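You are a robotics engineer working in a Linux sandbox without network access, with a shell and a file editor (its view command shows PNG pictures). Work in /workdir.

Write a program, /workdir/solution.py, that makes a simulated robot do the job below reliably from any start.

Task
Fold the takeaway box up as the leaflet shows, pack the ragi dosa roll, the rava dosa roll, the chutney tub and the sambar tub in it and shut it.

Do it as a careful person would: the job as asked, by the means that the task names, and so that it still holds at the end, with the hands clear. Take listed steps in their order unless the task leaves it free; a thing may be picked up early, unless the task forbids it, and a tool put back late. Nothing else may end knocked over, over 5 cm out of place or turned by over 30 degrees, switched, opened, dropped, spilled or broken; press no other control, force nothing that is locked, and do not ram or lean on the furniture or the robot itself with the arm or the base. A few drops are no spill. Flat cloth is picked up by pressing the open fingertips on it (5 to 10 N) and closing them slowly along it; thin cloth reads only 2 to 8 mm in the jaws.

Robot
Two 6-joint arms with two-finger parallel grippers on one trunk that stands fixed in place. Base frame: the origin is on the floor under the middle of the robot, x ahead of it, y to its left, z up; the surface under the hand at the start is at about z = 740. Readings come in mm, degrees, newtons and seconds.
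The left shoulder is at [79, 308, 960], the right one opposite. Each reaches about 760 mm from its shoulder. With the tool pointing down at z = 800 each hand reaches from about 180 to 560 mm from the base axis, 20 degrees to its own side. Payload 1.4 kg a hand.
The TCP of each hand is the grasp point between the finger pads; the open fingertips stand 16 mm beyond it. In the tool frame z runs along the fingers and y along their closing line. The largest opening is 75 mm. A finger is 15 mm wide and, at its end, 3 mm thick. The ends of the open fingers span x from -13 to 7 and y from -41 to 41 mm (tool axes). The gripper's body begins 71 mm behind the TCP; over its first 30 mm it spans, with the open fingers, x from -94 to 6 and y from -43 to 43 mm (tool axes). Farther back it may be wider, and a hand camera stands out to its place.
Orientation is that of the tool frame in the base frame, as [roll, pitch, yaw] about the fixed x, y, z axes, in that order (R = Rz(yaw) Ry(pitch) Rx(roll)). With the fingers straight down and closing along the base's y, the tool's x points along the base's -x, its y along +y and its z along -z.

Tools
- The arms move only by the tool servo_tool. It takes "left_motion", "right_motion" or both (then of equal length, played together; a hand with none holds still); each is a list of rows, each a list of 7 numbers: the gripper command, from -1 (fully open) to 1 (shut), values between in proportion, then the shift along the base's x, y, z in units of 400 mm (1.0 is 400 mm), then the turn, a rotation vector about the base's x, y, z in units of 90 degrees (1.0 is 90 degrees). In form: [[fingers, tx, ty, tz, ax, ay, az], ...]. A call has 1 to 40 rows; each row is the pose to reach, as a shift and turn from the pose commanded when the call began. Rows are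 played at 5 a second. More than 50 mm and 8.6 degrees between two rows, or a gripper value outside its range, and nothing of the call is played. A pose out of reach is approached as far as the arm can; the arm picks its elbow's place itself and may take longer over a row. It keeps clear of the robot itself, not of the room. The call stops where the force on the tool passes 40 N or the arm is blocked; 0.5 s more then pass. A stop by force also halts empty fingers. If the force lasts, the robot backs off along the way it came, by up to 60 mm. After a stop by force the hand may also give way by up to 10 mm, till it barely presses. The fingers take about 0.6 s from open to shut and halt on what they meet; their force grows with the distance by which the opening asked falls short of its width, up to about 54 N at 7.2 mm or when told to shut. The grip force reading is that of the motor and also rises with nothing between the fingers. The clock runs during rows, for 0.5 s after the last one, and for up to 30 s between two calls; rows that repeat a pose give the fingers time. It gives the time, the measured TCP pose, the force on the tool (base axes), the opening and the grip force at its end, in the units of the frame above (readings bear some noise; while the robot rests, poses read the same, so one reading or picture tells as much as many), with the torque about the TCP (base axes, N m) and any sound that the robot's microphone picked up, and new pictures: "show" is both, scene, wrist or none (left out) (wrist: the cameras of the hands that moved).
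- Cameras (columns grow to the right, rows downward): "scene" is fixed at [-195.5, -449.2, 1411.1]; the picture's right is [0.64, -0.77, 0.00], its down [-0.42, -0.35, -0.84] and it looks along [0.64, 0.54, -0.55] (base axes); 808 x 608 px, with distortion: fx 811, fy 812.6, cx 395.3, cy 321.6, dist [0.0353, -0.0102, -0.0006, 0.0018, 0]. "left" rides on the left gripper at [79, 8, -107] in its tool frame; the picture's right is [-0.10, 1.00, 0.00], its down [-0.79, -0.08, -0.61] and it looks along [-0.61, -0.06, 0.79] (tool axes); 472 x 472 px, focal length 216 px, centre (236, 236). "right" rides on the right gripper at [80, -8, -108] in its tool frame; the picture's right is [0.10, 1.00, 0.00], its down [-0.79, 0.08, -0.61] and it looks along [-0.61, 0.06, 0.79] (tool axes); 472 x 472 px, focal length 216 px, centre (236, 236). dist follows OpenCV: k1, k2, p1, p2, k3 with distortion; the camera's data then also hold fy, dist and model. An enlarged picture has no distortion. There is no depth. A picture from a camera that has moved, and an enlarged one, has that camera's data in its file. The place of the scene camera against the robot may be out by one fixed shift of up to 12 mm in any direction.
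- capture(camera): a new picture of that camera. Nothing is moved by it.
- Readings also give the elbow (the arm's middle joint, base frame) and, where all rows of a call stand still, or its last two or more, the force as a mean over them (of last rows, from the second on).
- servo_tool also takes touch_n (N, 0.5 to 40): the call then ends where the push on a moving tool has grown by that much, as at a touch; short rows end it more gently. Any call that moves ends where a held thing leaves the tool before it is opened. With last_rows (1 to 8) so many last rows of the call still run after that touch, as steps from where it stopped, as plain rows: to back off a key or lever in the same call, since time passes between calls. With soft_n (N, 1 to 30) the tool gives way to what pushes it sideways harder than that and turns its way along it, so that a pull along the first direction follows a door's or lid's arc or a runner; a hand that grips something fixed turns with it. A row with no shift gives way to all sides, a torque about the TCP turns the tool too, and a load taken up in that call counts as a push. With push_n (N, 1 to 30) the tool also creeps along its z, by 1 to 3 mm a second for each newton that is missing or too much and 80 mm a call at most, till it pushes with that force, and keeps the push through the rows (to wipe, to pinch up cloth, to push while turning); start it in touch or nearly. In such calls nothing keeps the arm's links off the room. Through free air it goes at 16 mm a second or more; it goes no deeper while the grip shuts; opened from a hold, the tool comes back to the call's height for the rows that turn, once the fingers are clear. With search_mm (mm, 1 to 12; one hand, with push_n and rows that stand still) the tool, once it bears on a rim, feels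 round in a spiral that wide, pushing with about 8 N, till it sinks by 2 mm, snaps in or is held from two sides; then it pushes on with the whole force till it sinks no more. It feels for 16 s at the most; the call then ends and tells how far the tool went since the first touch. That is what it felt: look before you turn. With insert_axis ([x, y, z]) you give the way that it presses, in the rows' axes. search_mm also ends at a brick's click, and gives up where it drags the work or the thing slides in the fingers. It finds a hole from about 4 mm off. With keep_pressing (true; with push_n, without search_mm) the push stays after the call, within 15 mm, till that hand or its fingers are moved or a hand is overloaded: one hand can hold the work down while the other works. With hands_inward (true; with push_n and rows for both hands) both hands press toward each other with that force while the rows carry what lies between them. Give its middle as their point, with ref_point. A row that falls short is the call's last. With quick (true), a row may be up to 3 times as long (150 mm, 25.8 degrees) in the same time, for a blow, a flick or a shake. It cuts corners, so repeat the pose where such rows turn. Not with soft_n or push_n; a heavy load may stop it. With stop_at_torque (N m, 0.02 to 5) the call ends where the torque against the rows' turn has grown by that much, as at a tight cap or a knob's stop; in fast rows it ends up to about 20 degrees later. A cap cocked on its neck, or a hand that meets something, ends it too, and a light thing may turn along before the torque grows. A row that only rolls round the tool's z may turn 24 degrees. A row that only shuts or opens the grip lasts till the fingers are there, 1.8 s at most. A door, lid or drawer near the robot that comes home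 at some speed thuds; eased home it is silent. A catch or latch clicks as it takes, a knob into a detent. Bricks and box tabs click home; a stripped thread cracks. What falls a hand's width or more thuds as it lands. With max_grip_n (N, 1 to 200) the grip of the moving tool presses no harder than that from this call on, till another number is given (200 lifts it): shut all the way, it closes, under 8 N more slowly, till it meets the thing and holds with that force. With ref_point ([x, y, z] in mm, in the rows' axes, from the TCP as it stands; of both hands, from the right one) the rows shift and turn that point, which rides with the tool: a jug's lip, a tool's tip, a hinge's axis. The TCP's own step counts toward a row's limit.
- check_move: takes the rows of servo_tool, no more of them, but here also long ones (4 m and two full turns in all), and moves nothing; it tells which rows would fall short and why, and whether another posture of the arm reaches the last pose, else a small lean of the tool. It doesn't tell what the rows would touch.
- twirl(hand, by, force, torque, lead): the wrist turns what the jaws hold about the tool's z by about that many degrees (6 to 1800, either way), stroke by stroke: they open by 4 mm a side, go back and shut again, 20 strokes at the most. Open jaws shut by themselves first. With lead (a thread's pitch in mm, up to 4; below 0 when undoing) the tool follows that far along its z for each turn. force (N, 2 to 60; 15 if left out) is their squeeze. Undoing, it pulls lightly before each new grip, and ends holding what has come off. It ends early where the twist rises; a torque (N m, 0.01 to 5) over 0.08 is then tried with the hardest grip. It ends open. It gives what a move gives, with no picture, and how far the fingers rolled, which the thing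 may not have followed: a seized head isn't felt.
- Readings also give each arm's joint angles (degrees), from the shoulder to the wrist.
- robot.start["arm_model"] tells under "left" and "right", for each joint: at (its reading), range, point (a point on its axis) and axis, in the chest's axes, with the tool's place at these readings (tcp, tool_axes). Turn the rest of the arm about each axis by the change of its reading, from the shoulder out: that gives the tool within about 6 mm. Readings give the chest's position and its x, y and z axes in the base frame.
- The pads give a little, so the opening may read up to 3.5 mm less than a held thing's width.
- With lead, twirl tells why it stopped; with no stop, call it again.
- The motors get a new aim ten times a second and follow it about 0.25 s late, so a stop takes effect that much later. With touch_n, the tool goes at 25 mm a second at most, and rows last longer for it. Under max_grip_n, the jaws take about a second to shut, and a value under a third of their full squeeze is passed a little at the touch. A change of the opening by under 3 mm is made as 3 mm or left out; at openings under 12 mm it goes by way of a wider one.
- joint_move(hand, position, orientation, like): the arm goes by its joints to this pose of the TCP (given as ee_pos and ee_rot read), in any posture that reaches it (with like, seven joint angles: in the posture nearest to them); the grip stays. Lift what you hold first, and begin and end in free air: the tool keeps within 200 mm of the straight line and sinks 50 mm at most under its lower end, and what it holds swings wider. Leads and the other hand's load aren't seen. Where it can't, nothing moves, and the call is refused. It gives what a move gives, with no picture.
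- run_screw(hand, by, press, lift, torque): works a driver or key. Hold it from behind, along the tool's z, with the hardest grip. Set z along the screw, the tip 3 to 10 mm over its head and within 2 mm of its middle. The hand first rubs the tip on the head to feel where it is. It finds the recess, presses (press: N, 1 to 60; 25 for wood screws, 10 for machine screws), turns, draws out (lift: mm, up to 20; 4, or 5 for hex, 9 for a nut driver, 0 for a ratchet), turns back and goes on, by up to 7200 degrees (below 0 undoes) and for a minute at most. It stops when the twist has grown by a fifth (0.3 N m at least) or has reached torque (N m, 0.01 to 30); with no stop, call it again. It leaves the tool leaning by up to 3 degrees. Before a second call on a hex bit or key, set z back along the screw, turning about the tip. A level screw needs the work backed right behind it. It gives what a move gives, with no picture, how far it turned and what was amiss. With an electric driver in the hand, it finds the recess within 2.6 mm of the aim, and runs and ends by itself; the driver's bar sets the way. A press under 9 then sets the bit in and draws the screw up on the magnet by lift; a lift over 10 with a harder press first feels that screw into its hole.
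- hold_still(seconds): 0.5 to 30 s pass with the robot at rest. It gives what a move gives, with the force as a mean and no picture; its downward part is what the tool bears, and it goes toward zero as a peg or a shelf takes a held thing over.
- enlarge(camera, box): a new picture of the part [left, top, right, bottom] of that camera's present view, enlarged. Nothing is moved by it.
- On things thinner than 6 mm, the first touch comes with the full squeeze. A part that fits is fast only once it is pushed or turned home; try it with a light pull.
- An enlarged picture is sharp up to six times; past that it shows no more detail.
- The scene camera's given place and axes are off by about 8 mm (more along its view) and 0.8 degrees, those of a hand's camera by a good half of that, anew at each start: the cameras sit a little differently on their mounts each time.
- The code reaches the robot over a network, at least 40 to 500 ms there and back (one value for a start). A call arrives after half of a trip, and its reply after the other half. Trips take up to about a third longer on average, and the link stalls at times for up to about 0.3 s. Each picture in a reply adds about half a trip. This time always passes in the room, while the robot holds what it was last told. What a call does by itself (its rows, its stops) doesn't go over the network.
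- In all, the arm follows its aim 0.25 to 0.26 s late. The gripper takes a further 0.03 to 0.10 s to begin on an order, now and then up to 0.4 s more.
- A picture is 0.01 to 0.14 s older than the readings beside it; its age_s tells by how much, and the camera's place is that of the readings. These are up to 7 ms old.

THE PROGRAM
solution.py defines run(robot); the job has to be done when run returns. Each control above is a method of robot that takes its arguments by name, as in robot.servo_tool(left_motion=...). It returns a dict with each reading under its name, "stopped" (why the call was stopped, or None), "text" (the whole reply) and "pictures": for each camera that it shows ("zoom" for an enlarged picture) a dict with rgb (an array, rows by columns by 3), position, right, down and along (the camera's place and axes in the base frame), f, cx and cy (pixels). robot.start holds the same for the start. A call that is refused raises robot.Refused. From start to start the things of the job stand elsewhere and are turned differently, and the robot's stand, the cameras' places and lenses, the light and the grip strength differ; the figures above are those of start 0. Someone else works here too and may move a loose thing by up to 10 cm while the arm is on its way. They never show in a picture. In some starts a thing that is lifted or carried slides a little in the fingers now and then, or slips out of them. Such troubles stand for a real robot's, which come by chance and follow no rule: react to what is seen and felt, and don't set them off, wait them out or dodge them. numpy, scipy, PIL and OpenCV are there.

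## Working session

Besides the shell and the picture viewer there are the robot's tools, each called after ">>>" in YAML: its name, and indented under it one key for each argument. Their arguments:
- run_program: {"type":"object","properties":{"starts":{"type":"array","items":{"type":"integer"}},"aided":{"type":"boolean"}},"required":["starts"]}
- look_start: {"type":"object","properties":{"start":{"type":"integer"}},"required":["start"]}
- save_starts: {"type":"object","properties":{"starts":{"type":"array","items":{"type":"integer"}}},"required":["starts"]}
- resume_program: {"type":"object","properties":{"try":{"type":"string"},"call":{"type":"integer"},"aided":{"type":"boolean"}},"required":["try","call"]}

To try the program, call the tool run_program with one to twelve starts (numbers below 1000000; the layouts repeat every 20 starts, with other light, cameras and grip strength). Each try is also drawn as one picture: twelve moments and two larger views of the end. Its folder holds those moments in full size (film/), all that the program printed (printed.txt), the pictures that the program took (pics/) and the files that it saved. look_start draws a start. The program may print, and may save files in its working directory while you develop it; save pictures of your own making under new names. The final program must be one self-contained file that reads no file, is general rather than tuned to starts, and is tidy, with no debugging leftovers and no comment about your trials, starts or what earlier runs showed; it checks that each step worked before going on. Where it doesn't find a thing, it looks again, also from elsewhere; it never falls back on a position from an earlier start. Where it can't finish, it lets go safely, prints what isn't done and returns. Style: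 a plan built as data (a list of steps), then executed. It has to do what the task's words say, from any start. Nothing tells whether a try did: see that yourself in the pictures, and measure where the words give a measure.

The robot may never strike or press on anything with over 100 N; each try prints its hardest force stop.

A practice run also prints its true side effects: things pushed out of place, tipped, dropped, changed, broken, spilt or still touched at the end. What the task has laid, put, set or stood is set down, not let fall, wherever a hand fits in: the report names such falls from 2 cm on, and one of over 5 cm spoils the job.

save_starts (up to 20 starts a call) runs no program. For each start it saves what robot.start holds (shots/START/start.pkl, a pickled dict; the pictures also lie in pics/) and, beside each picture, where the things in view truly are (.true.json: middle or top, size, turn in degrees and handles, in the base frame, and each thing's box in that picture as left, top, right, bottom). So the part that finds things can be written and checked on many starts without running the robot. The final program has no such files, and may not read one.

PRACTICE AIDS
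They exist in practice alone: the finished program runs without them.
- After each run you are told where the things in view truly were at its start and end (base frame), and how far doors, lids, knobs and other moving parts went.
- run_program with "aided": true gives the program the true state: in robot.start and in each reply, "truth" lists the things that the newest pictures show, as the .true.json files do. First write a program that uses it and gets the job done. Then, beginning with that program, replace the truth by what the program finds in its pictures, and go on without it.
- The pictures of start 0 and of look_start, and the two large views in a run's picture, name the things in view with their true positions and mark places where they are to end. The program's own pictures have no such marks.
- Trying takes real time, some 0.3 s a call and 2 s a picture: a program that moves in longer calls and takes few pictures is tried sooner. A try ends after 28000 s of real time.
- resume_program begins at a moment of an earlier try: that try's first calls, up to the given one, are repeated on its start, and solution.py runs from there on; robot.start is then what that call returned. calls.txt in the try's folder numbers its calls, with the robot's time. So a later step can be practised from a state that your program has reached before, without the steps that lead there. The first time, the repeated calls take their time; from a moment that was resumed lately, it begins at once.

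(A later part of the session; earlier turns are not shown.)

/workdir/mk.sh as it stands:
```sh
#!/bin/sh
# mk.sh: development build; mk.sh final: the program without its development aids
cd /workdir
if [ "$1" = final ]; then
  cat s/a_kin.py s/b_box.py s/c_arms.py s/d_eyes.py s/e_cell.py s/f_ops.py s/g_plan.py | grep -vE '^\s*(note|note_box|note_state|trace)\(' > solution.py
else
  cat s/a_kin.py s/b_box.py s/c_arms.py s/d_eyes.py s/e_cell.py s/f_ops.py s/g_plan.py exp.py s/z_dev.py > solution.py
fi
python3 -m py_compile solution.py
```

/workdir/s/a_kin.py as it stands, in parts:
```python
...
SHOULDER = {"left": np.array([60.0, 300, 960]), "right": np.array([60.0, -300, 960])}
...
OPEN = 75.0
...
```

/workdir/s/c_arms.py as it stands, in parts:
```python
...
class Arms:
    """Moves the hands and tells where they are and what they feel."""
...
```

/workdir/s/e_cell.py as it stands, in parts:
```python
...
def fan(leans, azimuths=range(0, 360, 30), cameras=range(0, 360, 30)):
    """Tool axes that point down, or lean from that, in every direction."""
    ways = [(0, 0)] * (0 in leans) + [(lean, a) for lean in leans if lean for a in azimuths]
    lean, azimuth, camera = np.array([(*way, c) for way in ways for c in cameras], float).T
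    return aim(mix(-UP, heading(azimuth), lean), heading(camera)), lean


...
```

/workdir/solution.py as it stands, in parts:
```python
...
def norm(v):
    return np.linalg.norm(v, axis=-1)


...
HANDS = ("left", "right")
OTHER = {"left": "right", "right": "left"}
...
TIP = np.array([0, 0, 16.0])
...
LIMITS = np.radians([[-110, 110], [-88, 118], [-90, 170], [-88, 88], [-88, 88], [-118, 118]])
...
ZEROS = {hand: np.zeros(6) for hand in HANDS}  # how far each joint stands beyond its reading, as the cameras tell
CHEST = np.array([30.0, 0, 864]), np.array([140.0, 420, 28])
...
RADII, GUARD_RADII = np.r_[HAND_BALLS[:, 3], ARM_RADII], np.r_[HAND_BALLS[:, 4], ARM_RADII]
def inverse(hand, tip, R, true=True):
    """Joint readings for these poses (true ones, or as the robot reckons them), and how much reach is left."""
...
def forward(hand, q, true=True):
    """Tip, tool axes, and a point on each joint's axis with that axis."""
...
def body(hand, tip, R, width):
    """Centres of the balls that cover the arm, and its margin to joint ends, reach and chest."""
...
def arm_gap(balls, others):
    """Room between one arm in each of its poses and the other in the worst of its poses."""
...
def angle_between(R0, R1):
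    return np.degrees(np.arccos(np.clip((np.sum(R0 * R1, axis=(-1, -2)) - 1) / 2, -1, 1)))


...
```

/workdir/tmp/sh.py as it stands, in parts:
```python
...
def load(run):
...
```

```bash
cd /workdir && cat > tmp/short.py <<'E'
import sys,pickle,glob,numpy as np
sys.path.insert(0,'/workdir')
import solution as S
from solution import *
np.set_printoptions(precision=1,suppress=True,linewidth=200)
d=glob.glob('runs/'+sys.argv[1]+'*')[0]
t0,t1=float(sys.argv[2]),float(sys.argv[3])
L=pickle.load(open(d+'/log.pkl','rb')); SH=pickle.load(open(d+'/shots.pkl','rb'))
for h in HANDS: ZEROS[h][:]=SH[-1]['zeros'][h]
print({h:np.degrees(ZEROS[h]) for h in HANDS})
def q_of(r,hand):
    R = Rotation.from_euler("xyz", r[hand + "_ee_rot"], degrees=True).as_matrix()
    return inverse(hand, r[hand + "_ee_pos"] + R @ TIP, R, true=False)[0]
for rows,r in L:
    if not t0<=r['t']<=t1: continue
    for hand,way in rows.items():
        tips,R,w=map(np.array,zip(*way))
        balls,m=body(hand,tips,R,w)
        q,reach=inverse(hand,tips,R)
        joints = np.degrees(np.minimum(q - LIMITS[:, 0], LIMITS[:, 1] - q))
        chest = (norm(np.maximum(np.abs(balls - CHEST[0]) - CHEST[1], 0)) - GUARD_RADII)
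        o=OTHER[hand]; ob=body(o,*forward(o,q_of(r,o))[:2],r[o+'_width'])[0]
        gap=arm_gap(balls,ob)
        end=forward(hand,q_of(r,hand))
        print(f"t={r['t']:.1f} {hand} n={len(way)} miss={end[0]-tips[-1]} ang={angle_between(end[1],R[-1]):.1f} joint {joints.min():.0f} (j{joints.min(0).argmin()+1}) reach {reach.min():.0f} chest {chest.min():.0f} ball {chest.min(0).argmin()} gap {gap.min():.0f} end q {np.degrees(q[-1])}", r['stopped'] or '')
        if len(sys.argv)>4: print('   chest',chest.min(1),'\n   gap',gap,'\n   nearest row',norm(tips-end[0]).argmin())
E
python3 tmp/short.py 074_start24 1524 1545 v; python3 tmp/short.py 074_start33 1754 1775
```

```text
{'left': array([-0.7, -0.5,  0.2, -1.6,  0.3, -0.6]), 'right': array([-1.3,  0.1,  0.1,  1.7,  2.1, -1.5])}
t=1527.4 right n=13 miss=[-1.  -0.8  1. ] ang=0.2 joint 13 (j4) reach 15 chest 124 ball 22 gap 299 end q [23.9 66.  41.4 74.6 25.7 83.2] 
   chest [124.4 139.2 157.8 176.2 194.7 212.6 227.8 221.1 210.8 199.6 187.2 173.5 168.6] 
   gap [526.2 527.9 527.7 525.7 522.  513.9 482.  447.  412.1 377.4 343.3 310.  299.1] 
   nearest row 12
t=1530.6 right n=8 miss=[-0.2 -0.7 -0.1] ang=0.2 joint 16 (j4) reach 17 chest 155 ball 30 gap 299 end q [24.5 66.7 59.3 55.7 25.7 83.8] 
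   chest [167.7 166.4 164.8 162.7 160.5 158.1 155.4 166.6] 
   gap [299.1 299.4 300.2 301.3 302.9 304.8 307.  305. ] 
   nearest row 7
t=1532.9 right n=7 miss=[ 0.8  6.7 13.8] ang=3.2 joint 33 (j4) reach 40 chest 162 ball 30 gap 306 end q [24.5 68.6 59.7 54.  22.1 83.8] 
   chest [165.9 165.1 164.4 163.6 162.8 162.  162. ] 
   gap [306.  307.1 308.2 309.4 310.6 311.9 311.9] 
   nearest row 2
t=1534.2 right n=2 miss=[-0.2 15.  22.1] ang=5.7 joint 34 (j4) reach 41 chest 161 ball 30 gap 315 end q [24.1 69.2 59.8 54.  19.5 83.4] 
   chest [161.6 161.1] 
   gap [315.3 318.7] 
   nearest row 0
t=1537.9 left n=15 miss=[14.3 18.8 -0.2] ang=4.0 joint 26 (j4) reach 132 chest 70 ball 5 gap 34 end q [-55.5  20.8  97.4  45.   -9.3  32.8] 
   chest [113.7 118.1 123.7 129.1 134.9 139.6 143.5 145.5 145.8 143.9 135.1 118.4  97.4  75.2  70.4] 
   gap [296.1 266.5 236.1 208.3 178.2 152.  125.9 106.7  93.2  72.2  52.3  47.2  61.7  39.2  33.9] 
   nearest row 13
t=1539.6 left n=4 miss=[ 0.3 -0.5  0.2] ang=0.1 joint 42 (j4) reach 135 chest 84 ball 5 gap 51 end q [-52.6  19.9  98.4  45.5  -8.5  32.1] 
   chest [83.9 83.9 83.9 83.9] 
   gap [50.8 50.8 50.8 50.8] 
   nearest row 0
t=1541.5 left n=5 miss=[ 0.5  0.  -0.7] ang=0.3 joint 28 (j4) reach 113 chest 88 ball 3 gap 60 end q [-50.8  13.1  91.   60.   -9.1  33.8] 
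   chest [ 87.9  91.1  95.4 101.3 108.7] 
   gap [59.7 66.4 72.6 80.  86.7] 
   nearest row 4
t=1543.6 right n=6 miss=[-0.8  0.6  1. ] ang=0.7 joint 34 (j4) reach 41 chest 162 ball 30 gap 87 end q [24.  67.6 59.9 54.1 25.9 83.8] 
   chest [162.4 163.7 164.9 164.9 164.9 164.9] 
   gap [86.5 86.8 87.  87.  87.  87. ] 
   nearest row 2
{'left': array([-0.1, -0.1, -0. , -1.5, -0.3,  0.9]), 'right': array([-0.4, -0.2, -0.3, -1. ,  1.2, -4.3])}
t=1757.6 right n=13 miss=[ 0.2  0.2 -0.4] ang=0.3 joint 12 (j4) reach 17 chest 125 ball 22 gap 250 end q [28.7 62.9 43.5 75.6 13.8 92.6] 
t=1760.9 right n=8 miss=[2.1 0.2 0.9] ang=0.4 joint 16 (j4) reach 20 chest 158 ball 30 gap 251 end q [29.3 63.5 61.4 57.  13.8 93.2] 
t=1763.1 right n=6 miss=[ 4.4  6.7 13.3] ang=2.3 joint 25 (j6) reach 44 chest 164 ball 30 gap 262 end q [29.3 65.3 62.1 55.6 11.2 93.2] 
t=1764.4 right n=2 miss=[ 0.1 14.3 19.3] ang=4.3 joint 25 (j6) reach 41 chest 161 ball 30 gap 274 end q [28.8 66.9 60.2 56.9  9.3 92.8] 
t=1768.4 left n=15 miss=[ 0.3  1.8 -0.7] ang=0.4 joint 25 (j4) reach 112 chest 88 ball 1 gap 29 end q [-49.   21.1  90.8  57.3 -19.   38.9] 
t=1770.7 left n=9 miss=[20.3  3.8 41.9] ang=10.8 joint 32 (j4) reach 117 chest 32 ball 7 gap 25 end q [-57.9  15.8 112.4  34.2  -7.5  33.2] 
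t=1772.4 left n=4 miss=[-0.5 -0.6  0.7] ang=0.1 joint 36 (j4) reach 130 chest 74 ball 1 gap 32 end q [-50.   19.8  96.9  52.1 -18.8  38.3] 
t=1774.6 left n=6 miss=[ 0.9 -0.3 -0. ] ang=0.3 joint 20 (j4) reach 101 chest 78 ball 1 gap 40 end q [-46.   15.4  86.8  67.9 -19.6  42.4] 
```

```bash
cd /workdir && cat > tmp/short2.py <<'E'
import sys,pickle,glob,numpy as np
sys.path.insert(0,'/workdir')
import solution as S
from solution import *
np.set_printoptions(precision=1,suppress=True,linewidth=200)
def q_of(r,hand):
    R = Rotation.from_euler("xyz", r[hand + "_ee_rot"], degrees=True).as_matrix()
    return inverse(hand, r[hand + "_ee_pos"] + R @ TIP, R, true=False)[0]
out=[]
for run,t0,t1 in [('074_start24',1535,1539),('074_start33',1712,1730),('074_start33',1769,1772),('074_start34',700,730),('074_start34',760,785),('074_start34',815,840),('074_start23',1712,1722)]:
    d=glob.glob('runs/'+run+'*')[0]
    L=pickle.load(open(d+'/log.pkl','rb')); SH=pickle.load(open(d+'/shots.pkl','rb'))
    for h in HANDS: ZEROS[h][:]=SH[-1]['zeros'][h]
    last={}
    for rows,r in L:
        for hand,way in rows.items(): last[hand]=way[-1]
        if not t0<=r['t']<=t1: continue
        for hand,way in rows.items():
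            tips,R,w=map(np.array,zip(*way))
            balls,m=body(hand,tips,R,w)
            q,reach=inverse(hand,tips,R)
            joints = np.degrees(np.minimum(q - LIMITS[:, 0], LIMITS[:, 1] - q))
            chest = (norm(np.maximum(np.abs(balls - CHEST[0]) - CHEST[1], 0)) - GUARD_RADII)
            o=OTHER[hand]; ob=body(o,*last[o])[0]
            gap=arm_gap(balls,ob)
            end=forward(hand,q_of(r,hand))
            if norm(end[0]-tips[-1])<9: continue
            D=norm(balls[:,:,None]-ob[None,None])-GUARD_RADII[:,None]-GUARD_RADII[None]
            i=np.unravel_index(D.argmin(),D.shape)
            print(f"{run} t={r['t']:.1f} {hand} n={len(way)} miss={end[0]-tips[-1]} ang={angle_between(end[1],R[-1]):.1f} joint {joints.min():.0f} (j{joints.min(0).argmin()+1}) reach {reach.min():.0f} chest {chest.min():.0f} b{chest.min(0).argmin()} gap {gap.min():.0f} {tuple(map(int,i))} near row {norm(tips-end[0]).argmin()}", r['stopped'] or '')
            out.append((run,r['t'],hand,q,w,inverse(o,*last[o][:2])[0],last[o][2]))
pickle.dump(out,open('tmp/shorts.pkl','wb'))
print(len(RADII))
E
python3 tmp/short2.py
```

```text
074_start24 t=1537.9 left n=15 miss=[14.3 18.8 -0.2] ang=4.0 joint 26 (j4) reach 132 chest 70 b5 gap 34 (14, 25, 30) near row 13 
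074_start33 t=1716.8 right n=6 miss=[ 4.   6.1 13.4] ang=2.4 joint 25 (j6) reach 40 chest 162 b30 gap 263 (0, 22, 15) near row 1 
074_start33 t=1718.2 right n=2 miss=[ 1.5 13.5 19.9] ang=4.6 joint 25 (j6) reach 39 chest 159 b30 gap 274 (0, 22, 15) near row 0 
074_start33 t=1722.3 left n=15 miss=[ 8.4 10.7  0.3] ang=2.3 joint 26 (j4) reach 144 chest 70 b3 gap 36 (14, 25, 29) near row 13 
074_start33 t=1770.7 left n=9 miss=[20.3  3.8 41.9] ang=10.8 joint 32 (j4) reach 117 chest 32 b7 gap 27 (5, 25, 29) near row 2 
074_start34 t=727.6 right n=8 miss=[12.  11.2 13. ] ang=4.0 joint 28 (j3) reach 290 chest 24 b22 gap 377 (0, 25, 15) near row 1 
074_start34 t=729.1 right n=5 miss=[32.4 31.  26.3] ang=10.1 joint 26 (j3) reach 293 chest 23 b22 gap 382 (0, 25, 7) near row 0 
074_start34 t=782.9 right n=8 miss=[11.8 10.7 12.2] ang=3.8 joint 24 (j3) reach 305 chest 24 b22 gap 402 (0, 25, 15) near row 2 
074_start34 t=784.3 right n=5 miss=[34.4 28.7 25.8] ang=10.2 joint 23 (j3) reach 307 chest 21 b22 gap 406 (0, 25, 7) near row 0 
074_start34 t=837.2 left n=8 miss=[ 10.9 -10.7  13.2] ang=4.0 joint 24 (j3) reach 307 chest 20 b22 gap 379 (0, 25, 14) near row 2 
074_start34 t=838.2 left n=5 miss=[ 34.2 -30.7  27.8] ang=10.1 joint 23 (j3) reach 310 chest 20 b22 gap 383 (0, 25, 6) near row 0 
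074_start23 t=1712.9 right n=2 miss=[ 0.7 10.5 18.2] ang=3.7 joint 34 (j6) reach 44 chest 161 b30 gap 295 (0, 22, 15) near row 0 
074_start23 t=1716.1 left n=14 miss=[26.  33.   0.7] ang=6.7 joint 29 (j4) reach 130 chest 69 b5 gap 22 (13, 25, 30) near row 11 
31
```

```bash
cd /workdir && cat > exp.py <<'E'


def run(robot):
    import pickle
    arms = Arms(robot)
    for run_, t, hand, q, w, qo, wo in pickle.load(open("/workdir/tmp/shorts.pkl", "rb")):
        if (run_[-2:], round(t)) not in (("24", 1538), ("33", 1771), ("34", 728), ("34", 729), ("34", 838), ("23", 1716)):
            continue
        motions = {}
        n = len(q)
        for h, qs, ws in ((hand, np.vstack([np.linspace(arms.command[hand], q[0], 8), q]), np.r_[[w[0]] * 8, w]),
                          (OTHER[hand], np.vstack([np.linspace(arms.command[OTHER[hand]], qo, 8), [qo] * n]), np.full(8 + n, wo))):
            tips, R = forward(h, qs, true=False)[:2]
            shifts, turns = tips - tips[0] - (R - R[0]) @ TIP, Rotation.from_matrix(R @ R[0].T).as_rotvec()
            motions[h + "_motion"] = np.c_[1 - 2 * ws[1:] / OPEN, shifts[1:] / 400, turns[1:] / (np.pi / 2)].tolist()
        try:
            print(run_, round(t), hand, "rows from 8:", robot.check_move(**motions)["text"][:420])
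        except robot.Refused as e:
            print(run_, t, "refused", e)
E
./mk.sh
```

```text
(no output)
```

>>> run_program:
  starts: [34]

```text
start 34: the program ran to its end; ended at 1 s after 6 calls; force stops 0; side effects: none; picture: runs/075_start34/film.png
truly, at the start (base frame, mm): takeaway box middle [349.0, 89.0, 741.0], turned -172.0 degrees; ragi dosa roll middle [450.0, -392.0, 756.0], turned -126.0 degrees; takeaway box inside top [350.0, 87.0, 743.0], turned -172.0 degrees; rava dosa roll middle [413.0, -440.0, 756.0], turned -129.0 degrees; chutney tub middle [236.0, 367.0, 754.0], turned -177.0 degrees; sambar tub middle [341.0, 463.0, 754.0], turned -121.0 degrees; takeaway box front wall middle [333.0, 211.0, 741.0], turned to -0.0 degrees (shut 90.0, open 0.0); takeaway box wall top middle [329.0, 240.0, 741.0], turned to -0.0 degrees (shut 90.0, open 0.0); takeaway box left front ear middle [450.0, 225.0, 741.0], turned to -0.0 degrees (shut 90.0, open 0.0); takeaway box inner wall middle [325.0, 270.0, 741.0], turned to -0.0 degrees (shut 90.0, open 0.0); takeaway box left side middle [466.0, 104.0, 741.0], turned to 0.0 degrees (shut 90.0, open 0.0); takeaway box right front ear middle [216.0, 195.0, 741.0], turned to -0.0 degrees (shut 90.0, open 0.0); takeaway box right side middle [232.0, 73.0, 741.0], turned to 0.0 degrees (shut 90.0, open 0.0); takeaway box back wall middle [365.0, -34.0, 741.0], turned to -0.0 degrees (shut 90.0, open 0.0); takeaway box left back ear middle [482.0, -18.0, 741.0], turned to 0.0 degrees (shut 90.0, open 0.0); steel dosa platter middle [431.0, -416.0, 744.0], turned -128.0 degrees
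truly, at the end (base frame, mm): takeaway box middle [349.0, 89.0, 741.0], turned -172.0 degrees; ragi dosa roll middle [450.0, -392.0, 756.0], turned -126.0 degrees; takeaway box inside top [350.0, 87.0, 743.0], turned -172.0 degrees; rava dosa roll middle [413.0, -440.0, 756.0], turned -129.0 degrees; chutney tub middle [236.0, 367.0, 754.0], turned -177.0 degrees; sambar tub middle [341.0, 463.0, 754.0], turned -121.0 degrees; takeaway box front wall middle [333.0, 211.0, 741.0], turned to -0.0 degrees (shut 90.0, open 0.0); takeaway box wall top middle [329.0, 240.0, 741.0], turned to -0.0 degrees (shut 90.0, open 0.0); takeaway box left front ear middle [450.0, 225.0, 741.0], turned to -0.0 degrees (shut 90.0, open 0.0); takeaway box inner wall middle [325.0, 270.0, 741.0], turned to -0.0 degrees (shut 90.0, open 0.0); takeaway box left side middle [466.0, 104.0, 741.0], turned to 0.0 degrees (shut 90.0, open 0.0); takeaway box right front ear middle [216.0, 195.0, 741.0], turned to -0.0 degrees (shut 90.0, open 0.0); takeaway box right side middle [232.0, 73.0, 741.0], turned to 0.0 degrees (shut 90.0, open 0.0); takeaway box back wall middle [365.0, -34.0, 741.0], turned to -0.0 degrees (shut 90.0, open 0.0); takeaway box left back ear middle [482.0, -18.0, 741.0], turned to 0.0 degrees (shut 90.0, open 0.0); steel dosa platter middle [431.0, -416.0, 744.0], turned -128.0 degrees
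truly, parts that move: takeaway box front wall turns from 90 (shut) to 0 (open) degrees: -0 at the start, -0 to -0 on the way, -0 at the end; takeaway box wall top turns from 90 (shut) to 0 (open) degrees: -0 at the start, -0 to -0 on the way, -0 at the end; takeaway box left front ear turns from 90 (shut) to 0 (open) degrees: -0 at the start, -0 to -0 on the way, -0 at the end; takeaway box inner wall turns from 90 (shut) to 0 (open) degrees: -0 at the start, -0 to -0 on the way, -0 at the end; takeaway box left side turns from 90 (shut) to 0 (open) degrees: 0 at the start, 0 to 0 on the way, 0 at the end; takeaway box right front ear turns from 90 (shut) to 0 (open) degrees: -0 at the start, -0 to -0 on the way, -0 at the end; takeaway box right side turns from 90 (shut) to 0 (open) degrees: 0 at the start, 0 to 0 on the way, 0 at the end; takeaway box back wall turns from 90 (shut) to 0 (open) degrees: -0 at the start, -0 to -0 on the way, -0 at the end
074_start24 1538 left rows from 8: left hand would fall short: row 21, 22 (row 21: the arm would meet the other arm; short by 14.0 mm and 2.0 degrees; another posture of the arm reaches the last pose)
074_start33 1771 left rows from 8: left hand would fall short: row 10, 11, 12, 13, 14, 15, 16 (row 10: the arm would meet the other arm; short by 7.0 mm and 2.0 degrees; another posture of the arm reaches the last pose)
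074_start34 728 right rows from 8: every row is in reach
074_start34 729 right rows from 8: right hand would fall short: row 11, 12 (row 11: the arm would meet the robot's body; short by 6.0 mm and 1.0 degrees; no clear posture reaches the last pose from here; it does with the tool turned by [-9.0, 12.0, -2.0] degrees about the base axes)
074_start34 838 left rows from 8: left hand would fall short: row 9, 10, 11, 12 (row 9: the arm would meet the robot's body; short by 4.0 mm and 1.0 degrees; no clear posture reaches the last pose from here; it does with the tool turned by [-10.0, 9.0, -7.0] degrees about the base axes)
074_start23 1716 left rows from 8: left hand would fall short: row 20, 21 (row 20: the arm would meet the other arm; short by 27.0 mm and 4.0 degrees; another posture of the arm reaches the last pose)
```

```bash
cd /workdir && cat > exp.py <<'E'


def run(robot):
    import pickle, time
    arms = Arms(robot)
    rng = np.random.default_rng(1)
    AX = fan((0, 15, 30, 45, 60), range(0, 360, 15), range(0, 360, 15))[0]

    def sample(hand, lo, hi):
        while True:
            tips = rng.uniform(lo, hi, (200, 3)) * [1, np.sign(SHOULDER[hand][1]), 1]
            R = AX[rng.integers(len(AX), size=200)]
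            q, reach = inverse(hand, tips, R)
            ok = (reach > 10) & (np.degrees(np.minimum(q - LIMITS[:, 0], LIMITS[:, 1] - q)).min(axis=-1) > 5)
            for i in np.flatnonzero(ok):
                yield q[i]

    def model(hand, q, w):
        return body(hand, *forward(hand, q)[:2], w)

    def ask(paths):
        motions = {}
        for h, (qs, w) in paths.items():
            tips, R = forward(h, np.vstack([arms.command[h], qs]), true=False)[:2]
            shifts, turns = tips - tips[0] - (R - R[0]) @ TIP, Rotation.from_matrix(R @ R[0].T).as_rotvec()
            motions[h + "_motion"] = np.c_[np.full(len(qs), 1 - 2 * w / OPEN), shifts[1:] / 400, turns[1:] / (np.pi / 2)].tolist()
        try:
            return robot.check_move(**motions)["text"]
        except robot.Refused as e:
            return "refused " + str(e)

    out = []
    safe = {h: sample(h, (330, -60, 760), (480, 300, 950)) for h in HANDS}
    near = {h: sample(h, (150, -200, 730), (360, 500, 950)) for h in HANDS}
    wide = {h: sample(h, (230, -150, 730), (560, 200, 900)) for h in HANDS}
    for n in range(400):
        h = HANDS[n % 2]
        while True:
            a, b = next(safe[h]), next(near[h])
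            w = rng.choice([0, 40, 75])
            line = np.linspace(a, b, 100)
            m = model(h, line, w)[1]
            j = 2 * np.degrees(np.minimum(line - LIMITS[:, 0], LIMITS[:, 1] - line)).min(axis=-1)
            chest_bound = m < np.minimum(j, inverse(h, *forward(h, line)[:2])[1]) - 1e-3
            if np.abs(a - b).max() < 1.2 and m[0] > 30 and (m < -15).any():
                i1 = np.argmax(m < -15); i0 = max(i1 - 45, 0)
                if m[:i0 + 1].min() > 20: break
        qs = np.vstack([np.linspace(arms.command[h], a, 7)[1:], np.linspace(a, line[i0], 3)[1:], np.linspace(line[i0], line[i1], 30)])
        out.append(("body", h, qs, w, None, None, ask({h: (qs, w)})))
    for n in range(400):
        h = HANDS[n % 2]; o = OTHER[h]
        while True:
            qo, a, b = next(wide[o]), next(safe[h]), next(wide[h])
            w, wo = rng.choice([0, 40, 75], 2)
            ob, om = model(o, qo, wo)
            if om < 25 or np.abs(a - b).max() > 1.2: continue
            line = np.linspace(a, b, 60)
            balls, m = model(h, line, w)
            pts = forward(o, qo)[2]
            upper = np.linspace(pts[1], pts[2], 12)
            g = arm_gap(balls, ob)
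            gu = (norm(balls[:, :, None] - upper).min(-1) - GUARD_RADII).min(-1) - 40
            gg = np.minimum(g, gu) if n % 4 < 2 else gu
            if m.min() > 22 and min(g[0], gu[0]) > 50 and (gg < -20).any():
                i1 = np.argmax(gg < -20); i0 = max(i1 - 35, 0)
                if n % 4 < 2 or g[:i1].min() > 0: break
        qs = np.vstack([np.linspace(arms.command[h], a, 7)[1:], np.linspace(a, line[i0], 3)[1:], np.linspace(line[i0], line[i1], 30)])
        qos = np.vstack([[arms.command[o]] * 0 + list(np.linspace(arms.command[o], qo, 8)[1:]), [qo] * 31])
        out.append(("arm", h, qs, w, qo, wo, ask({h: (qs, w), o: (qos, wo)})))
    pickle.dump(out, open("checks.pkl", "wb"))
    print(len(out), collections.Counter(re.findall(r"row \d+: ([a-z' ]+)", " ".join(o[-1] for o in out))))
E
./mk.sh
```

```text
(no output)
```

>>> run_program:
  starts: [34]
  aided: true

```text
start 34: the simulator could not run this start; take another
```

```bash
cd /workdir; ls runs | tail -4; ls runs/076* 2>/dev/null; cat runs/076*/printed.txt 2>/dev/null; wc -l runs/076*/calls.txt
```

```text
074_start38
074_start39
075_start34
076_start34
pics
printed.txt
solution.pywc: 'runs/076*/calls.txt': No such file or directory
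```

```bash
cd /workdir; : > exp.py; ./mk.sh; ps aux | grep python | head; cat > tmp/gen.py <<'E'
import sys,pickle,time,numpy as np
sys.path.insert(0,'/workdir')
from solution import *
rng = np.random.default_rng(1)
AX = fan((0, 15, 30, 45, 60), range(0, 360, 15), range(0, 360, 15))[0]
def sample(hand, lo, hi):
    while True:
        tips = rng.uniform(lo, hi, (200, 3)) * [1, np.sign(SHOULDER[hand][1]), 1]
        R = AX[rng.integers(len(AX), size=200)]
        q, reach = inverse(hand, tips, R)
        ok = (reach > 10) & (np.degrees(np.minimum(q - LIMITS[:, 0], LIMITS[:, 1] - q)).min(axis=-1) > 8)
        for i in np.flatnonzero(ok):
            yield q[i]
def model(hand, q, w):
    return body(hand, *forward(hand, q)[:2], w)
def chestm(balls):
    return (norm(np.maximum(np.abs(balls - CHEST[0]) - CHEST[1], 0)) - GUARD_RADII).min(axis=-1) - 15
safe = {h: sample(h, (330, -60, 760), (480, 300, 950)) for h in HANDS}
near = {h: sample(h, (150, -150, 730), (380, 500, 900)) for h in HANDS}
wide = {h: sample(h, (230, -150, 730), (560, 200, 900)) for h in HANDS}
out=[]; t=time.time(); n=0
while n<200 and time.time()-t<60:
    h=HANDS[n%2]; b=next(near[h]); w=rng.choice([0,40,75])
    c=chestm(model(h,b,w)[0])
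    if not -45<c<-15: continue
    tip,R=forward(h,b)[:2]
    a,reach=inverse(h,tip+[100,0,0],R)
    line=np.linspace(a,b,30); m=model(h,line,w)[1]
    if m[0]<20 or np.abs(a-b).max()>1.2: continue
    out.append(("body",h,line,w,None,None)); n+=1
print(n,time.time()-t); t=time.time(); n=0
while n<300 and time.time()-t<120:
    h=HANDS[n%2]; o=OTHER[h]
    qo=next(wide[o]); w,wo=rng.choice([0,40,75],2)
    ob,om=model(o,qo,wo)
    if om<25: continue
    B=np.array([next(wide[h]) for _ in range(60)])
    balls,m=model(h,B,w)
    pts=forward(o,qo)[2]; upper=np.linspace(pts[1],pts[2],12)
    g=arm_gap(balls,ob); gu=(norm(balls[:,:,None]-upper).min(-1)-GUARD_RADII).min(-1)-50
    ok=(m>22)&((np.minimum(g,gu)<-15)&(np.minimum(g,gu)>-45) if n%6<2 else (gu<-5)&(g>-10))
    for b in B[ok]:
        tip,R=forward(h,b)[:2]
        a,reach=inverse(h,tip+[0,90*np.sign(SHOULDER[h][1]),0],R)
        line=np.linspace(a,b,30); bl,m=model(h,line,w)
        if m.min()<15 or arm_gap(bl[0],ob)<25 or np.abs(a-b).max()>1.2: continue
        out.append(("arm",h,line,w,qo,wo)); n+=1; break
print(n,time.time()-t)
pickle.dump(out,open('tmp/samples.pkl','wb'))
E
timeout 300 python3 tmp/gen.py
```

```text
agent    10472  0.0  0.0   4320  2644 ?        S    02:42   0:00 grep python
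200 0.8872582912445068
173 120.00180983543396
```

```bash
cd /workdir && cat > exp.py <<'E'


def run(robot):
    import pickle, time
    arms, out, t0 = Arms(robot), [], time.time()
    samples = pickle.load(open("/workdir/tmp/samples.pkl", "rb"))
    for i in np.random.default_rng(0).permutation(len(samples)):
        kind, h, line, w, qo, wo = samples[i]
        if time.time() - t0 > 240:
            break
        paths = {h: (np.vstack([np.linspace(arms.command[h], line[0], 9)[1:], line]), w)}
        if qo is not None:
            paths[OTHER[h]] = np.vstack([np.linspace(arms.command[OTHER[h]], qo, 9)[1:], [qo] * len(line)]), wo
        motions = {}
        for hand, (qs, width) in paths.items():
            tips, R = forward(hand, np.vstack([arms.command[hand], qs]), true=False)[:2]
            shifts, turns = tips - tips[0] - (R - R[0]) @ TIP, Rotation.from_matrix(R @ R[0].T).as_rotvec()
            motions[hand + "_motion"] = np.c_[np.full(len(qs), 1 - 2 * width / OPEN), shifts[1:] / 400, turns[1:] / (np.pi / 2)].tolist()
        try:
            text = robot.check_move(**motions)["text"]
        except robot.Refused as e:
            text = "refused " + str(e)
        out.append((*samples[i], text))
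        pickle.dump(out, open("checks.pkl", "wb"))
    print(len(out), time.time() - t0, collections.Counter(re.findall(r"row \d+: ([a-z' ]+)", " ".join(o[-1] for o in out))))
E
./mk.sh
```

```text
(no output)
```

>>> run_program:
  starts: [34]
  aided: true

```text
start 34: the program ran to its end; ended at 52 s after 373 calls; force stops 0; side effects: none; picture: runs/077_start34/film.png
truly, at the start (base frame, mm): takeaway box middle [349.0, 89.0, 741.0], turned -172.0 degrees; ragi dosa roll middle [450.0, -392.0, 756.0], turned -126.0 degrees; takeaway box inside top [350.0, 87.0, 743.0], turned -172.0 degrees; rava dosa roll middle [413.0, -440.0, 756.0], turned -129.0 degrees; chutney tub middle [236.0, 367.0, 754.0], turned -177.0 degrees; sambar tub middle [341.0, 463.0, 754.0], turned -121.0 degrees; takeaway box front wall middle [333.0, 211.0, 741.0], turned to -0.0 degrees (shut 90.0, open 0.0); takeaway box wall top middle [329.0, 240.0, 741.0], turned to -0.0 degrees (shut 90.0, open 0.0); takeaway box left front ear middle [450.0, 225.0, 741.0], turned to -0.0 degrees (shut 90.0, open 0.0); takeaway box inner wall middle [325.0, 270.0, 741.0], turned to -0.0 degrees (shut 90.0, open 0.0); takeaway box left side middle [466.0, 104.0, 741.0], turned to 0.0 degrees (shut 90.0, open 0.0); takeaway box right front ear middle [216.0, 195.0, 741.0], turned to -0.0 degrees (shut 90.0, open 0.0); takeaway box right side middle [232.0, 73.0, 741.0], turned to 0.0 degrees (shut 90.0, open 0.0); takeaway box back wall middle [365.0, -34.0, 741.0], turned to -0.0 degrees (shut 90.0, open 0.0); takeaway box left back ear middle [482.0, -18.0, 741.0], turned to 0.0 degrees (shut 90.0, open 0.0); steel dosa platter middle [431.0, -416.0, 744.0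], turned -128.0 degrees
truly, at the end (base frame, mm): takeaway box middle [349.0, 89.0, 741.0], turned -172.0 degrees; ragi dosa roll middle [450.0, -392.0, 756.0], turned -126.0 degrees; takeaway box inside top [350.0, 87.0, 743.0], turned -172.0 degrees; rava dosa roll middle [413.0, -440.0, 756.0], turned -129.0 degrees; chutney tub middle [236.0, 367.0, 754.0], turned -177.0 degrees; sambar tub middle [341.0, 463.0, 754.0], turned -121.0 degrees; takeaway box front wall middle [333.0, 211.0, 741.0], turned to -0.0 degrees (shut 90.0, open 0.0); takeaway box wall top middle [329.0, 240.0, 741.0], turned to -0.0 degrees (shut 90.0, open 0.0); takeaway box left front ear middle [450.0, 225.0, 741.0], turned to -0.0 degrees (shut 90.0, open 0.0); takeaway box inner wall middle [325.0, 270.0, 741.0], turned to -0.0 degrees (shut 90.0, open 0.0); takeaway box left side middle [466.0, 104.0, 741.0], turned to 0.0 degrees (shut 90.0, open 0.0); takeaway box right front ear middle [216.0, 195.0, 741.0], turned to -0.0 degrees (shut 90.0, open 0.0); takeaway box right side middle [232.0, 73.0, 741.0], turned to 0.0 degrees (shut 90.0, open 0.0); takeaway box back wall middle [365.0, -34.0, 741.0], turned to -0.0 degrees (shut 90.0, open 0.0); takeaway box left back ear middle [482.0, -18.0, 741.0], turned to 0.0 degrees (shut 90.0, open 0.0); steel dosa platter middle [431.0, -416.0, 744.0], turned -128.0 degrees
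truly, parts that move: takeaway box front wall turns from 90 (shut) to 0 (open) degrees: -0 at the start, -0 to -0 on the way, -0 at the end; takeaway box wall top turns from 90 (shut) to 0 (open) degrees: -0 at the start, -0 to -0 on the way, -0 at the end; takeaway box left front ear turns from 90 (shut) to 0 (open) degrees: -0 at the start, -0 to -0 on the way, -0 at the end; takeaway box inner wall turns from 90 (shut) to 0 (open) degrees: -0 at the start, -0 to -0 on the way, -0 at the end; takeaway box left side turns from 90 (shut) to 0 (open) degrees: 0 at the start, 0 to 0 on the way, 0 at the end; takeaway box right front ear turns from 90 (shut) to 0 (open) degrees: -0 at the start, -0 to -0 on the way, -0 at the end; takeaway box right side turns from 90 (shut) to 0 (open) degrees: 0 at the start, 0 to 0 on the way, 0 at the end; takeaway box back wall turns from 90 (shut) to 0 (open) degrees: -0 at the start, -0 to -0 on the way, -0 at the end
373 65.92363953590393 Counter({'the arm would meet the other arm': 116, "the arm would meet the robot's body": 112, 'joint ': 1})
```

```bash
cd /workdir && : > exp.py; ./mk.sh; cat > tmp/chk.py <<'E'
import sys,pickle,re,numpy as np
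sys.path.insert(0,'/workdir')
from solution import *
np.set_printoptions(precision=0,suppress=True,linewidth=200)
for h in HANDS: ZEROS[h][:]=0
C=pickle.load(open('runs/077_start34/checks.pkl','rb'))
def model(hand, q, w): return body(hand, *forward(hand, q)[:2], w)
def first(text,h):
    m=re.search(h+r" hand would fall short: row ([\d, ]+)",text)
    return m and [int(x) for x in re.findall(r"\d+",m.group(1))]
B=[];A=[]
for kind,h,line,w,qo,wo,text in C:
    rows=first(text,h)
    if rows and rows[0]<=9 or (OTHER[h]+" hand would") in text: continue
    i=rows[0]-9 if rows else None
    (B if kind=='body' else A).append((h,line,w,qo,wo,i,text))
if __name__=='__main__':
    res=[]
    for h,line,w,_,_,i,text in B:
        balls,m=model(h,line,w)
        ch=(norm(np.maximum(np.abs(balls - CHEST[0]) - CHEST[1], 0)) - GUARD_RADII)-15
        if i is not None: b=ch[i].argmin(); res.append((ch[i].min(),b,*(balls[i,b]*[1,np.sign(SHOULDER[h][1]),1])))
    res=np.array(res); print(len(B),len(res),np.percentile(res[:,0],[0,10,50,75,90,95,100]))
    print(res[np.argsort(-res[:,0])][:22])
    res=[]
    for h,line,w,qo,wo,i,text in A:
        balls,m=model(h,line,w); ob=model(OTHER[h],qo,wo)[0]
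        pts=forward(OTHER[h],qo)[2]; upper=np.linspace(pts[1],pts[2],21)
        if i is not None and 'other arm' in text:
            g=arm_gap(balls,ob); D=norm(balls[i][:,None]-upper)-GUARD_RADII[:,None]; b,k=np.unravel_index(D.argmin(),D.shape)
            res.append((g[i],D.min(),b,k))
    res=np.array(res); print(len(A),len(res),np.percentile(res[:,0],[0,10,50,75,90,95,100]))
    print(res[np.argsort(-res[:,0])][:30].T)
E
python3 tmp/chk.py
```

```text
191 113 [-41. -34. -19. -10.  -1.   3.  43.]
[[  43.   14.  247.  -11.  828.]
 [  27.    9.  213.  310.  920.]
 [  14.   16.  175.  476.  833.]
 [  13.   11.  209.  356.  902.]
 [   3.   18.  216.   27.  854.]
 [   3.    1.  196.  176.  891.]
 [   2.   22.  213.  299.  882.]
 [   2.   15.  206.   57.  829.]
 [   2.   10.  199.  371.  893.]
 [   1.   17.  212.  167.  822.]
 [  -1.   21.  200.  465.  907.]
 [  -1.   19.  212.  114.  880.]
 [  -2.    0.  191.  -50.  856.]
 [  -3.   15.  202.  310.  859.]
 [  -4.   22.  179.  109.  928.]
 [  -4.   14.  201.  139.  840.]
 [  -6.   19.  207. -111.  891.]
 [  -6.   22.  200.   17.  817.]
 [  -6.   10.  191.  336.  894.]
 [  -6.    6.  202.  149.  895.]
 [  -6.   22.  205.  118.  859.]
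 [  -7.   16.  203.  280.  907.]]
172 106 [-34. -22.  -1.   5.  15.  18.  40.]
[[ 40.  32.  31.  26.  23.  18.  16.  16.  16.  15.  15.  14.  14.  14.  13.  13.  12.  10.   9.   9.   8.   7.   7.   7.   6.   6.   5.   5.   5.   5.]
 [ 31.  28.  19.  30.  25.  36.  26.  27.  37.  28.  37.  42.  34.  36.  36.  26.  46.  43.  39.  31.  36.  26.  40.  34. 368.  73.  36.  46.  38.  33.]
 [ 25.  25.  25.  25.  25.  25.  25.  25.  25.  25.  25.  25.  25.  25.  25.  25.  25.  25.  25.  25.  25.  25.  25.  25.  30.  25.  25.  25.  25.  25.]
 [ 10.  11.  10.  12.  12.  13.  13.  13.  13.  13.  13.  13.  10.  13.  13.  13.  14.  14.  14.  14.  14.  13.  14.  14.  20.  18.  14.  14.  14.  14.]]
```

```bash
cd /workdir && cat > tmp/chk2.py <<'E'
import sys; sys.path.insert(0,'tmp')
from chk import *
def report(tag,h,q,w):
    balls,m=model(h,q,w)
    ch=(norm(np.maximum(np.abs(balls - CHEST[0]) - CHEST[1], 0)) - GUARD_RADII)-15
    pts=forward(h,q)[2]; upper=np.linspace(pts[1],pts[2],11)
    D=norm(balls[:26,None]-upper)-GUARD_RADII[:26,None]; b,k=np.unravel_index(D.argmin(),D.shape)
    s=[1,np.sign(SHOULDER[h][1]),1]
    o=np.argsort(ch)[:2]
    print(tag,f"chest {ch.min():.0f}",[(int(j),(balls[j]*s).round().tolist()) for j in o],f"own upper {D.min():.0f} ball {b} k {k}",np.degrees(q))
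for h,line,w,_,_,i,text in B:
    if i is not None:
        balls,m=model(h,line,w)
        ch=(norm(np.maximum(np.abs(balls - CHEST[0]) - CHEST[1], 0)) - GUARD_RADII)-15
        if ch[i].min()>-2: report(text[-160:-120] if ch[i].min()>30 else '',h,line[i],w)
for run,t,hand,q,w,qo,wo in pickle.load(open('tmp/shorts.pkl','rb')):
    if run[-2:]=='34' and round(t) in(729,838):
        for j in range(len(q)): report(f"{t:.0f} {j}",hand,q[j],w[j])
E
python3 tmp/chk2.py
```

```text
 chest 2 [(15, [206.0, 57.0, 829.0]), (19, [218.0, 36.0, 847.0])] own upper 234 ball 21 k 7 [-50.  44. 106.  55. -17.  85.]
 chest 1 [(17, [212.0, 167.0, 822.0]), (13, [178.0, 184.0, 804.0])] own upper 141 ball 22 k 1 [-43.  39. 127.  42.   8.  32.]
 chest -1 [(19, [212.0, 114.0, 880.0]), (17, [218.0, 158.0, 900.0])] own upper 149 ball 22 k 2 [-46.  26. 123.  60.   7.  46.]
hort by 5.0 mm and 0.0 degrees; no clear chest 43 [(14, [247.0, -11.0, 828.0]), (6, [254.0, 24.0, 811.0])] own upper 222 ball 21 k 10 [ 51.  62.  72.  75.  10. -59.]
 chest -2 [(0, [191.0, -50.0, 856.0]), (2, [196.0, -42.0, 865.0])] own upper 235 ball 21 k 5 [-50.  19. 121.  29. -28. -96.]
 chest -1 [(21, [200.0, 465.0, 907.0]), (19, [188.0, 457.0, 822.0])] own upper 161 ball 21 k 1 [-49.  20. 150.   8.  15.  85.]
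 chest 2 [(22, [213.0, 299.0, 882.0]), (17, [209.0, 360.0, 798.0])] own upper 130 ball 22 k 1 [-34.  47. 134.  36.  28.  32.]
 chest 3 [(1, [196.0, 176.0, 891.0]), (0, [196.0, 174.0, 894.0])] own upper 38 ball 22 k 1 [ -5.  14. 137.  60.  55. -19.]
 chest 14 [(16, [175.0, 476.0, 833.0]), (12, [190.0, 455.0, 810.0])] own upper 184 ball 21 k 2 [ 70.  27. 142.  17. -29. -61.]
 chest 2 [(10, [199.0, 371.0, 893.0]), (11, [203.0, 367.0, 895.0])] own upper 41 ball 22 k 0 [ 39.  -5. 141.  46. -15.  -5.]
 chest 27 [(9, [213.0, 310.0, 920.0]), (3, [223.0, 315.0, 904.0])] own upper 39 ball 22 k 0 [  6. -25. 141.  51.  -9.  20.]
 chest 13 [(11, [209.0, 356.0, 902.0]), (13, [213.0, 376.0, 910.0])] own upper 37 ball 22 k 0 [-43.  -0. 139.  53.  43. -17.]
 chest 3 [(18, [216.0, 27.0, 854.0]), (14, [219.0, 6.0, 836.0])] own upper 241 ball 21 k 4 [ 46.  35. 133. -12.  56. -89.]
729 0 chest 12 [(22, [198.0, 81.0, 791.0]), (23, [218.0, 92.0, 824.0])] own upper 216 ball 21 k 3 [ 41.  28. 143. -23.  -9.  44.]
729 1 chest 11 [(22, [194.0, 85.0, 790.0]), (23, [215.0, 95.0, 823.0])] own upper 215 ball 21 k 3 [ 41.  28. 143. -22.  -9.  44.]
729 2 chest 10 [(22, [191.0, 88.0, 789.0]), (23, [212.0, 98.0, 822.0])] own upper 214 ball 21 k 3 [ 41.  28. 143. -21.  -9.  44.]
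729 3 chest 10 [(22, [188.0, 92.0, 789.0]), (23, [209.0, 101.0, 821.0])] own upper 212 ball 21 k 2 [ 41.  28. 143. -21.  -9.  44.]
729 4 chest 9 [(22, [184.0, 95.0, 788.0]), (23, [206.0, 103.0, 820.0])] own upper 211 ball 21 k 2 [ 40.  28. 144. -20.  -9.  44.]
838 0 chest 5 [(22, [192.0, 94.0, 796.0]), (23, [213.0, 106.0, 828.0])] own upper 206 ball 21 k 2 [-38.  26. 146. -27.   4. -43.]
838 1 chest 4 [(22, [189.0, 97.0, 795.0]), (23, [210.0, 109.0, 827.0])] own upper 204 ball 21 k 2 [-38.  26. 147. -26.   4. -43.]
838 2 chest 4 [(22, [185.0, 100.0, 794.0]), (23, [207.0, 111.0, 826.0])] own upper 203 ball 21 k 2 [-38.  26. 147. -25.   4. -43.]
838 3 chest 4 [(22, [182.0, 104.0, 793.0]), (23, [204.0, 114.0, 825.0])] own upper 201 ball 21 k 2 [-38.  26. 147. -24.   4. -42.]
838 4 chest 4 [(22, [178.0, 107.0, 792.0]), (23, [201.0, 117.0, 824.0])] own upper 200 ball 21 k 2 [-38.  26. 147. -24.   5. -42.]
```

```bash
cd /workdir && cat > tmp/chk3.py <<'E'
import sys; sys.path.insert(0,'tmp')
from chk import *
free=[];hit=[]
for h,line,w,_,_,i,text in B:
    balls,m=model(h,line,w)
    ch=(norm(np.maximum(np.abs(balls - CHEST[0]) - CHEST[1], 0)) - GUARD_RADII)-15
    ok=balls[:i] if i is not None else balls
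    for b in ok[-1:]:
        for j in range(len(b)):
            if b[j,2]<830 and b[j,0]-GUARD_RADII[j]<175: free.append((b[j,0]-GUARD_RADII[j],abs(b[j,1]),b[j,2],j))
    if i is not None and ch[i].min()>30: print(balls[i].round().tolist(),text)
free=np.array(free)
for y0 in range(0,500,60):
    s=free[(free[:,1]>=y0)&(free[:,1]<y0+60)]
    print(y0,[ (z0,s[(s[:,2]>=z0)&(s[:,2]<z0+30)][:,0].min().round() if ((s[:,2]>=z0)&(s[:,2]<z0+30)).any() else None) for z0 in (720,750,780,810)])
E
python3 tmp/chk3.py | sed 's/np.float64//g'
```

```text
[[241.0, -57.0, 765.0], [308.0, -39.0, 726.0], [245.0, -51.0, 775.0], [313.0, -33.0, 736.0], [249.0, -42.0, 788.0], [318.0, -24.0, 748.0], [254.0, -24.0, 811.0], [328.0, -4.0, 769.0], [255.0, -52.0, 791.0], [322.0, -34.0, 753.0], [264.0, -50.0, 809.0], [332.0, -32.0, 770.0], [262.0, -34.0, 824.0], [339.0, -14.0, 780.0], [247.0, 11.0, 828.0], [331.0, 33.0, 779.0], [294.0, -9.0, 838.0], [327.0, -0.0, 819.0], [278.0, 36.0, 833.0], [312.0, 45.0, 813.0], [321.0, 28.0, 861.0], [338.0, 38.0, 896.0], [350.0, -94.0, 856.0], [348.0, -56.0, 869.0], [346.0, -24.0, 881.0], [374.0, 82.0, 862.0], [359.0, 65.0, 959.0], [324.0, 22.0, 990.0], [290.0, -20.0, 1021.0], [255.0, -62.0, 1053.0], [220.0, -104.0, 1084.0]] right hand would fall short: row 15, 16, 17, 18, 19, 20, 21, 22, 23, 24, 25, 26, 27, 33, 34, 35, 36, 37, 38 (row 15: the arm would meet the other arm; short by 5.0 mm and 0.0 degrees; no clear posture reaches the last pose from here; it does with the tool turned by [6.0, 12.0, -6.0] degrees about the base axes)
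0 [(720, None), (750, (166.0)), (780, (166.0)), (810, (161.0))]
60 [(720, None), (750, (174.0)), (780, (163.0)), (810, (160.0))]
120 [(720, None), (750, (122.0)), (780, (158.0)), (810, (164.0))]
180 [(720, (161.0)), (750, (161.0)), (780, (162.0)), (810, (160.0))]
240 [(720, (155.0)), (750, (170.0)), (780, (171.0)), (810, (149.0))]
300 [(720, None), (750, (158.0)), (780, (154.0)), (810, (161.0))]
360 [(720, None), (750, (166.0)), (780, (160.0)), (810, (162.0))]
420 [(720, (167.0)), (750, (113.0)), (780, (132.0)), (810, (127.0))]
480 [(720, (141.0)), (750, (141.0)), (780, (135.0)), (810, (123.0))]
```

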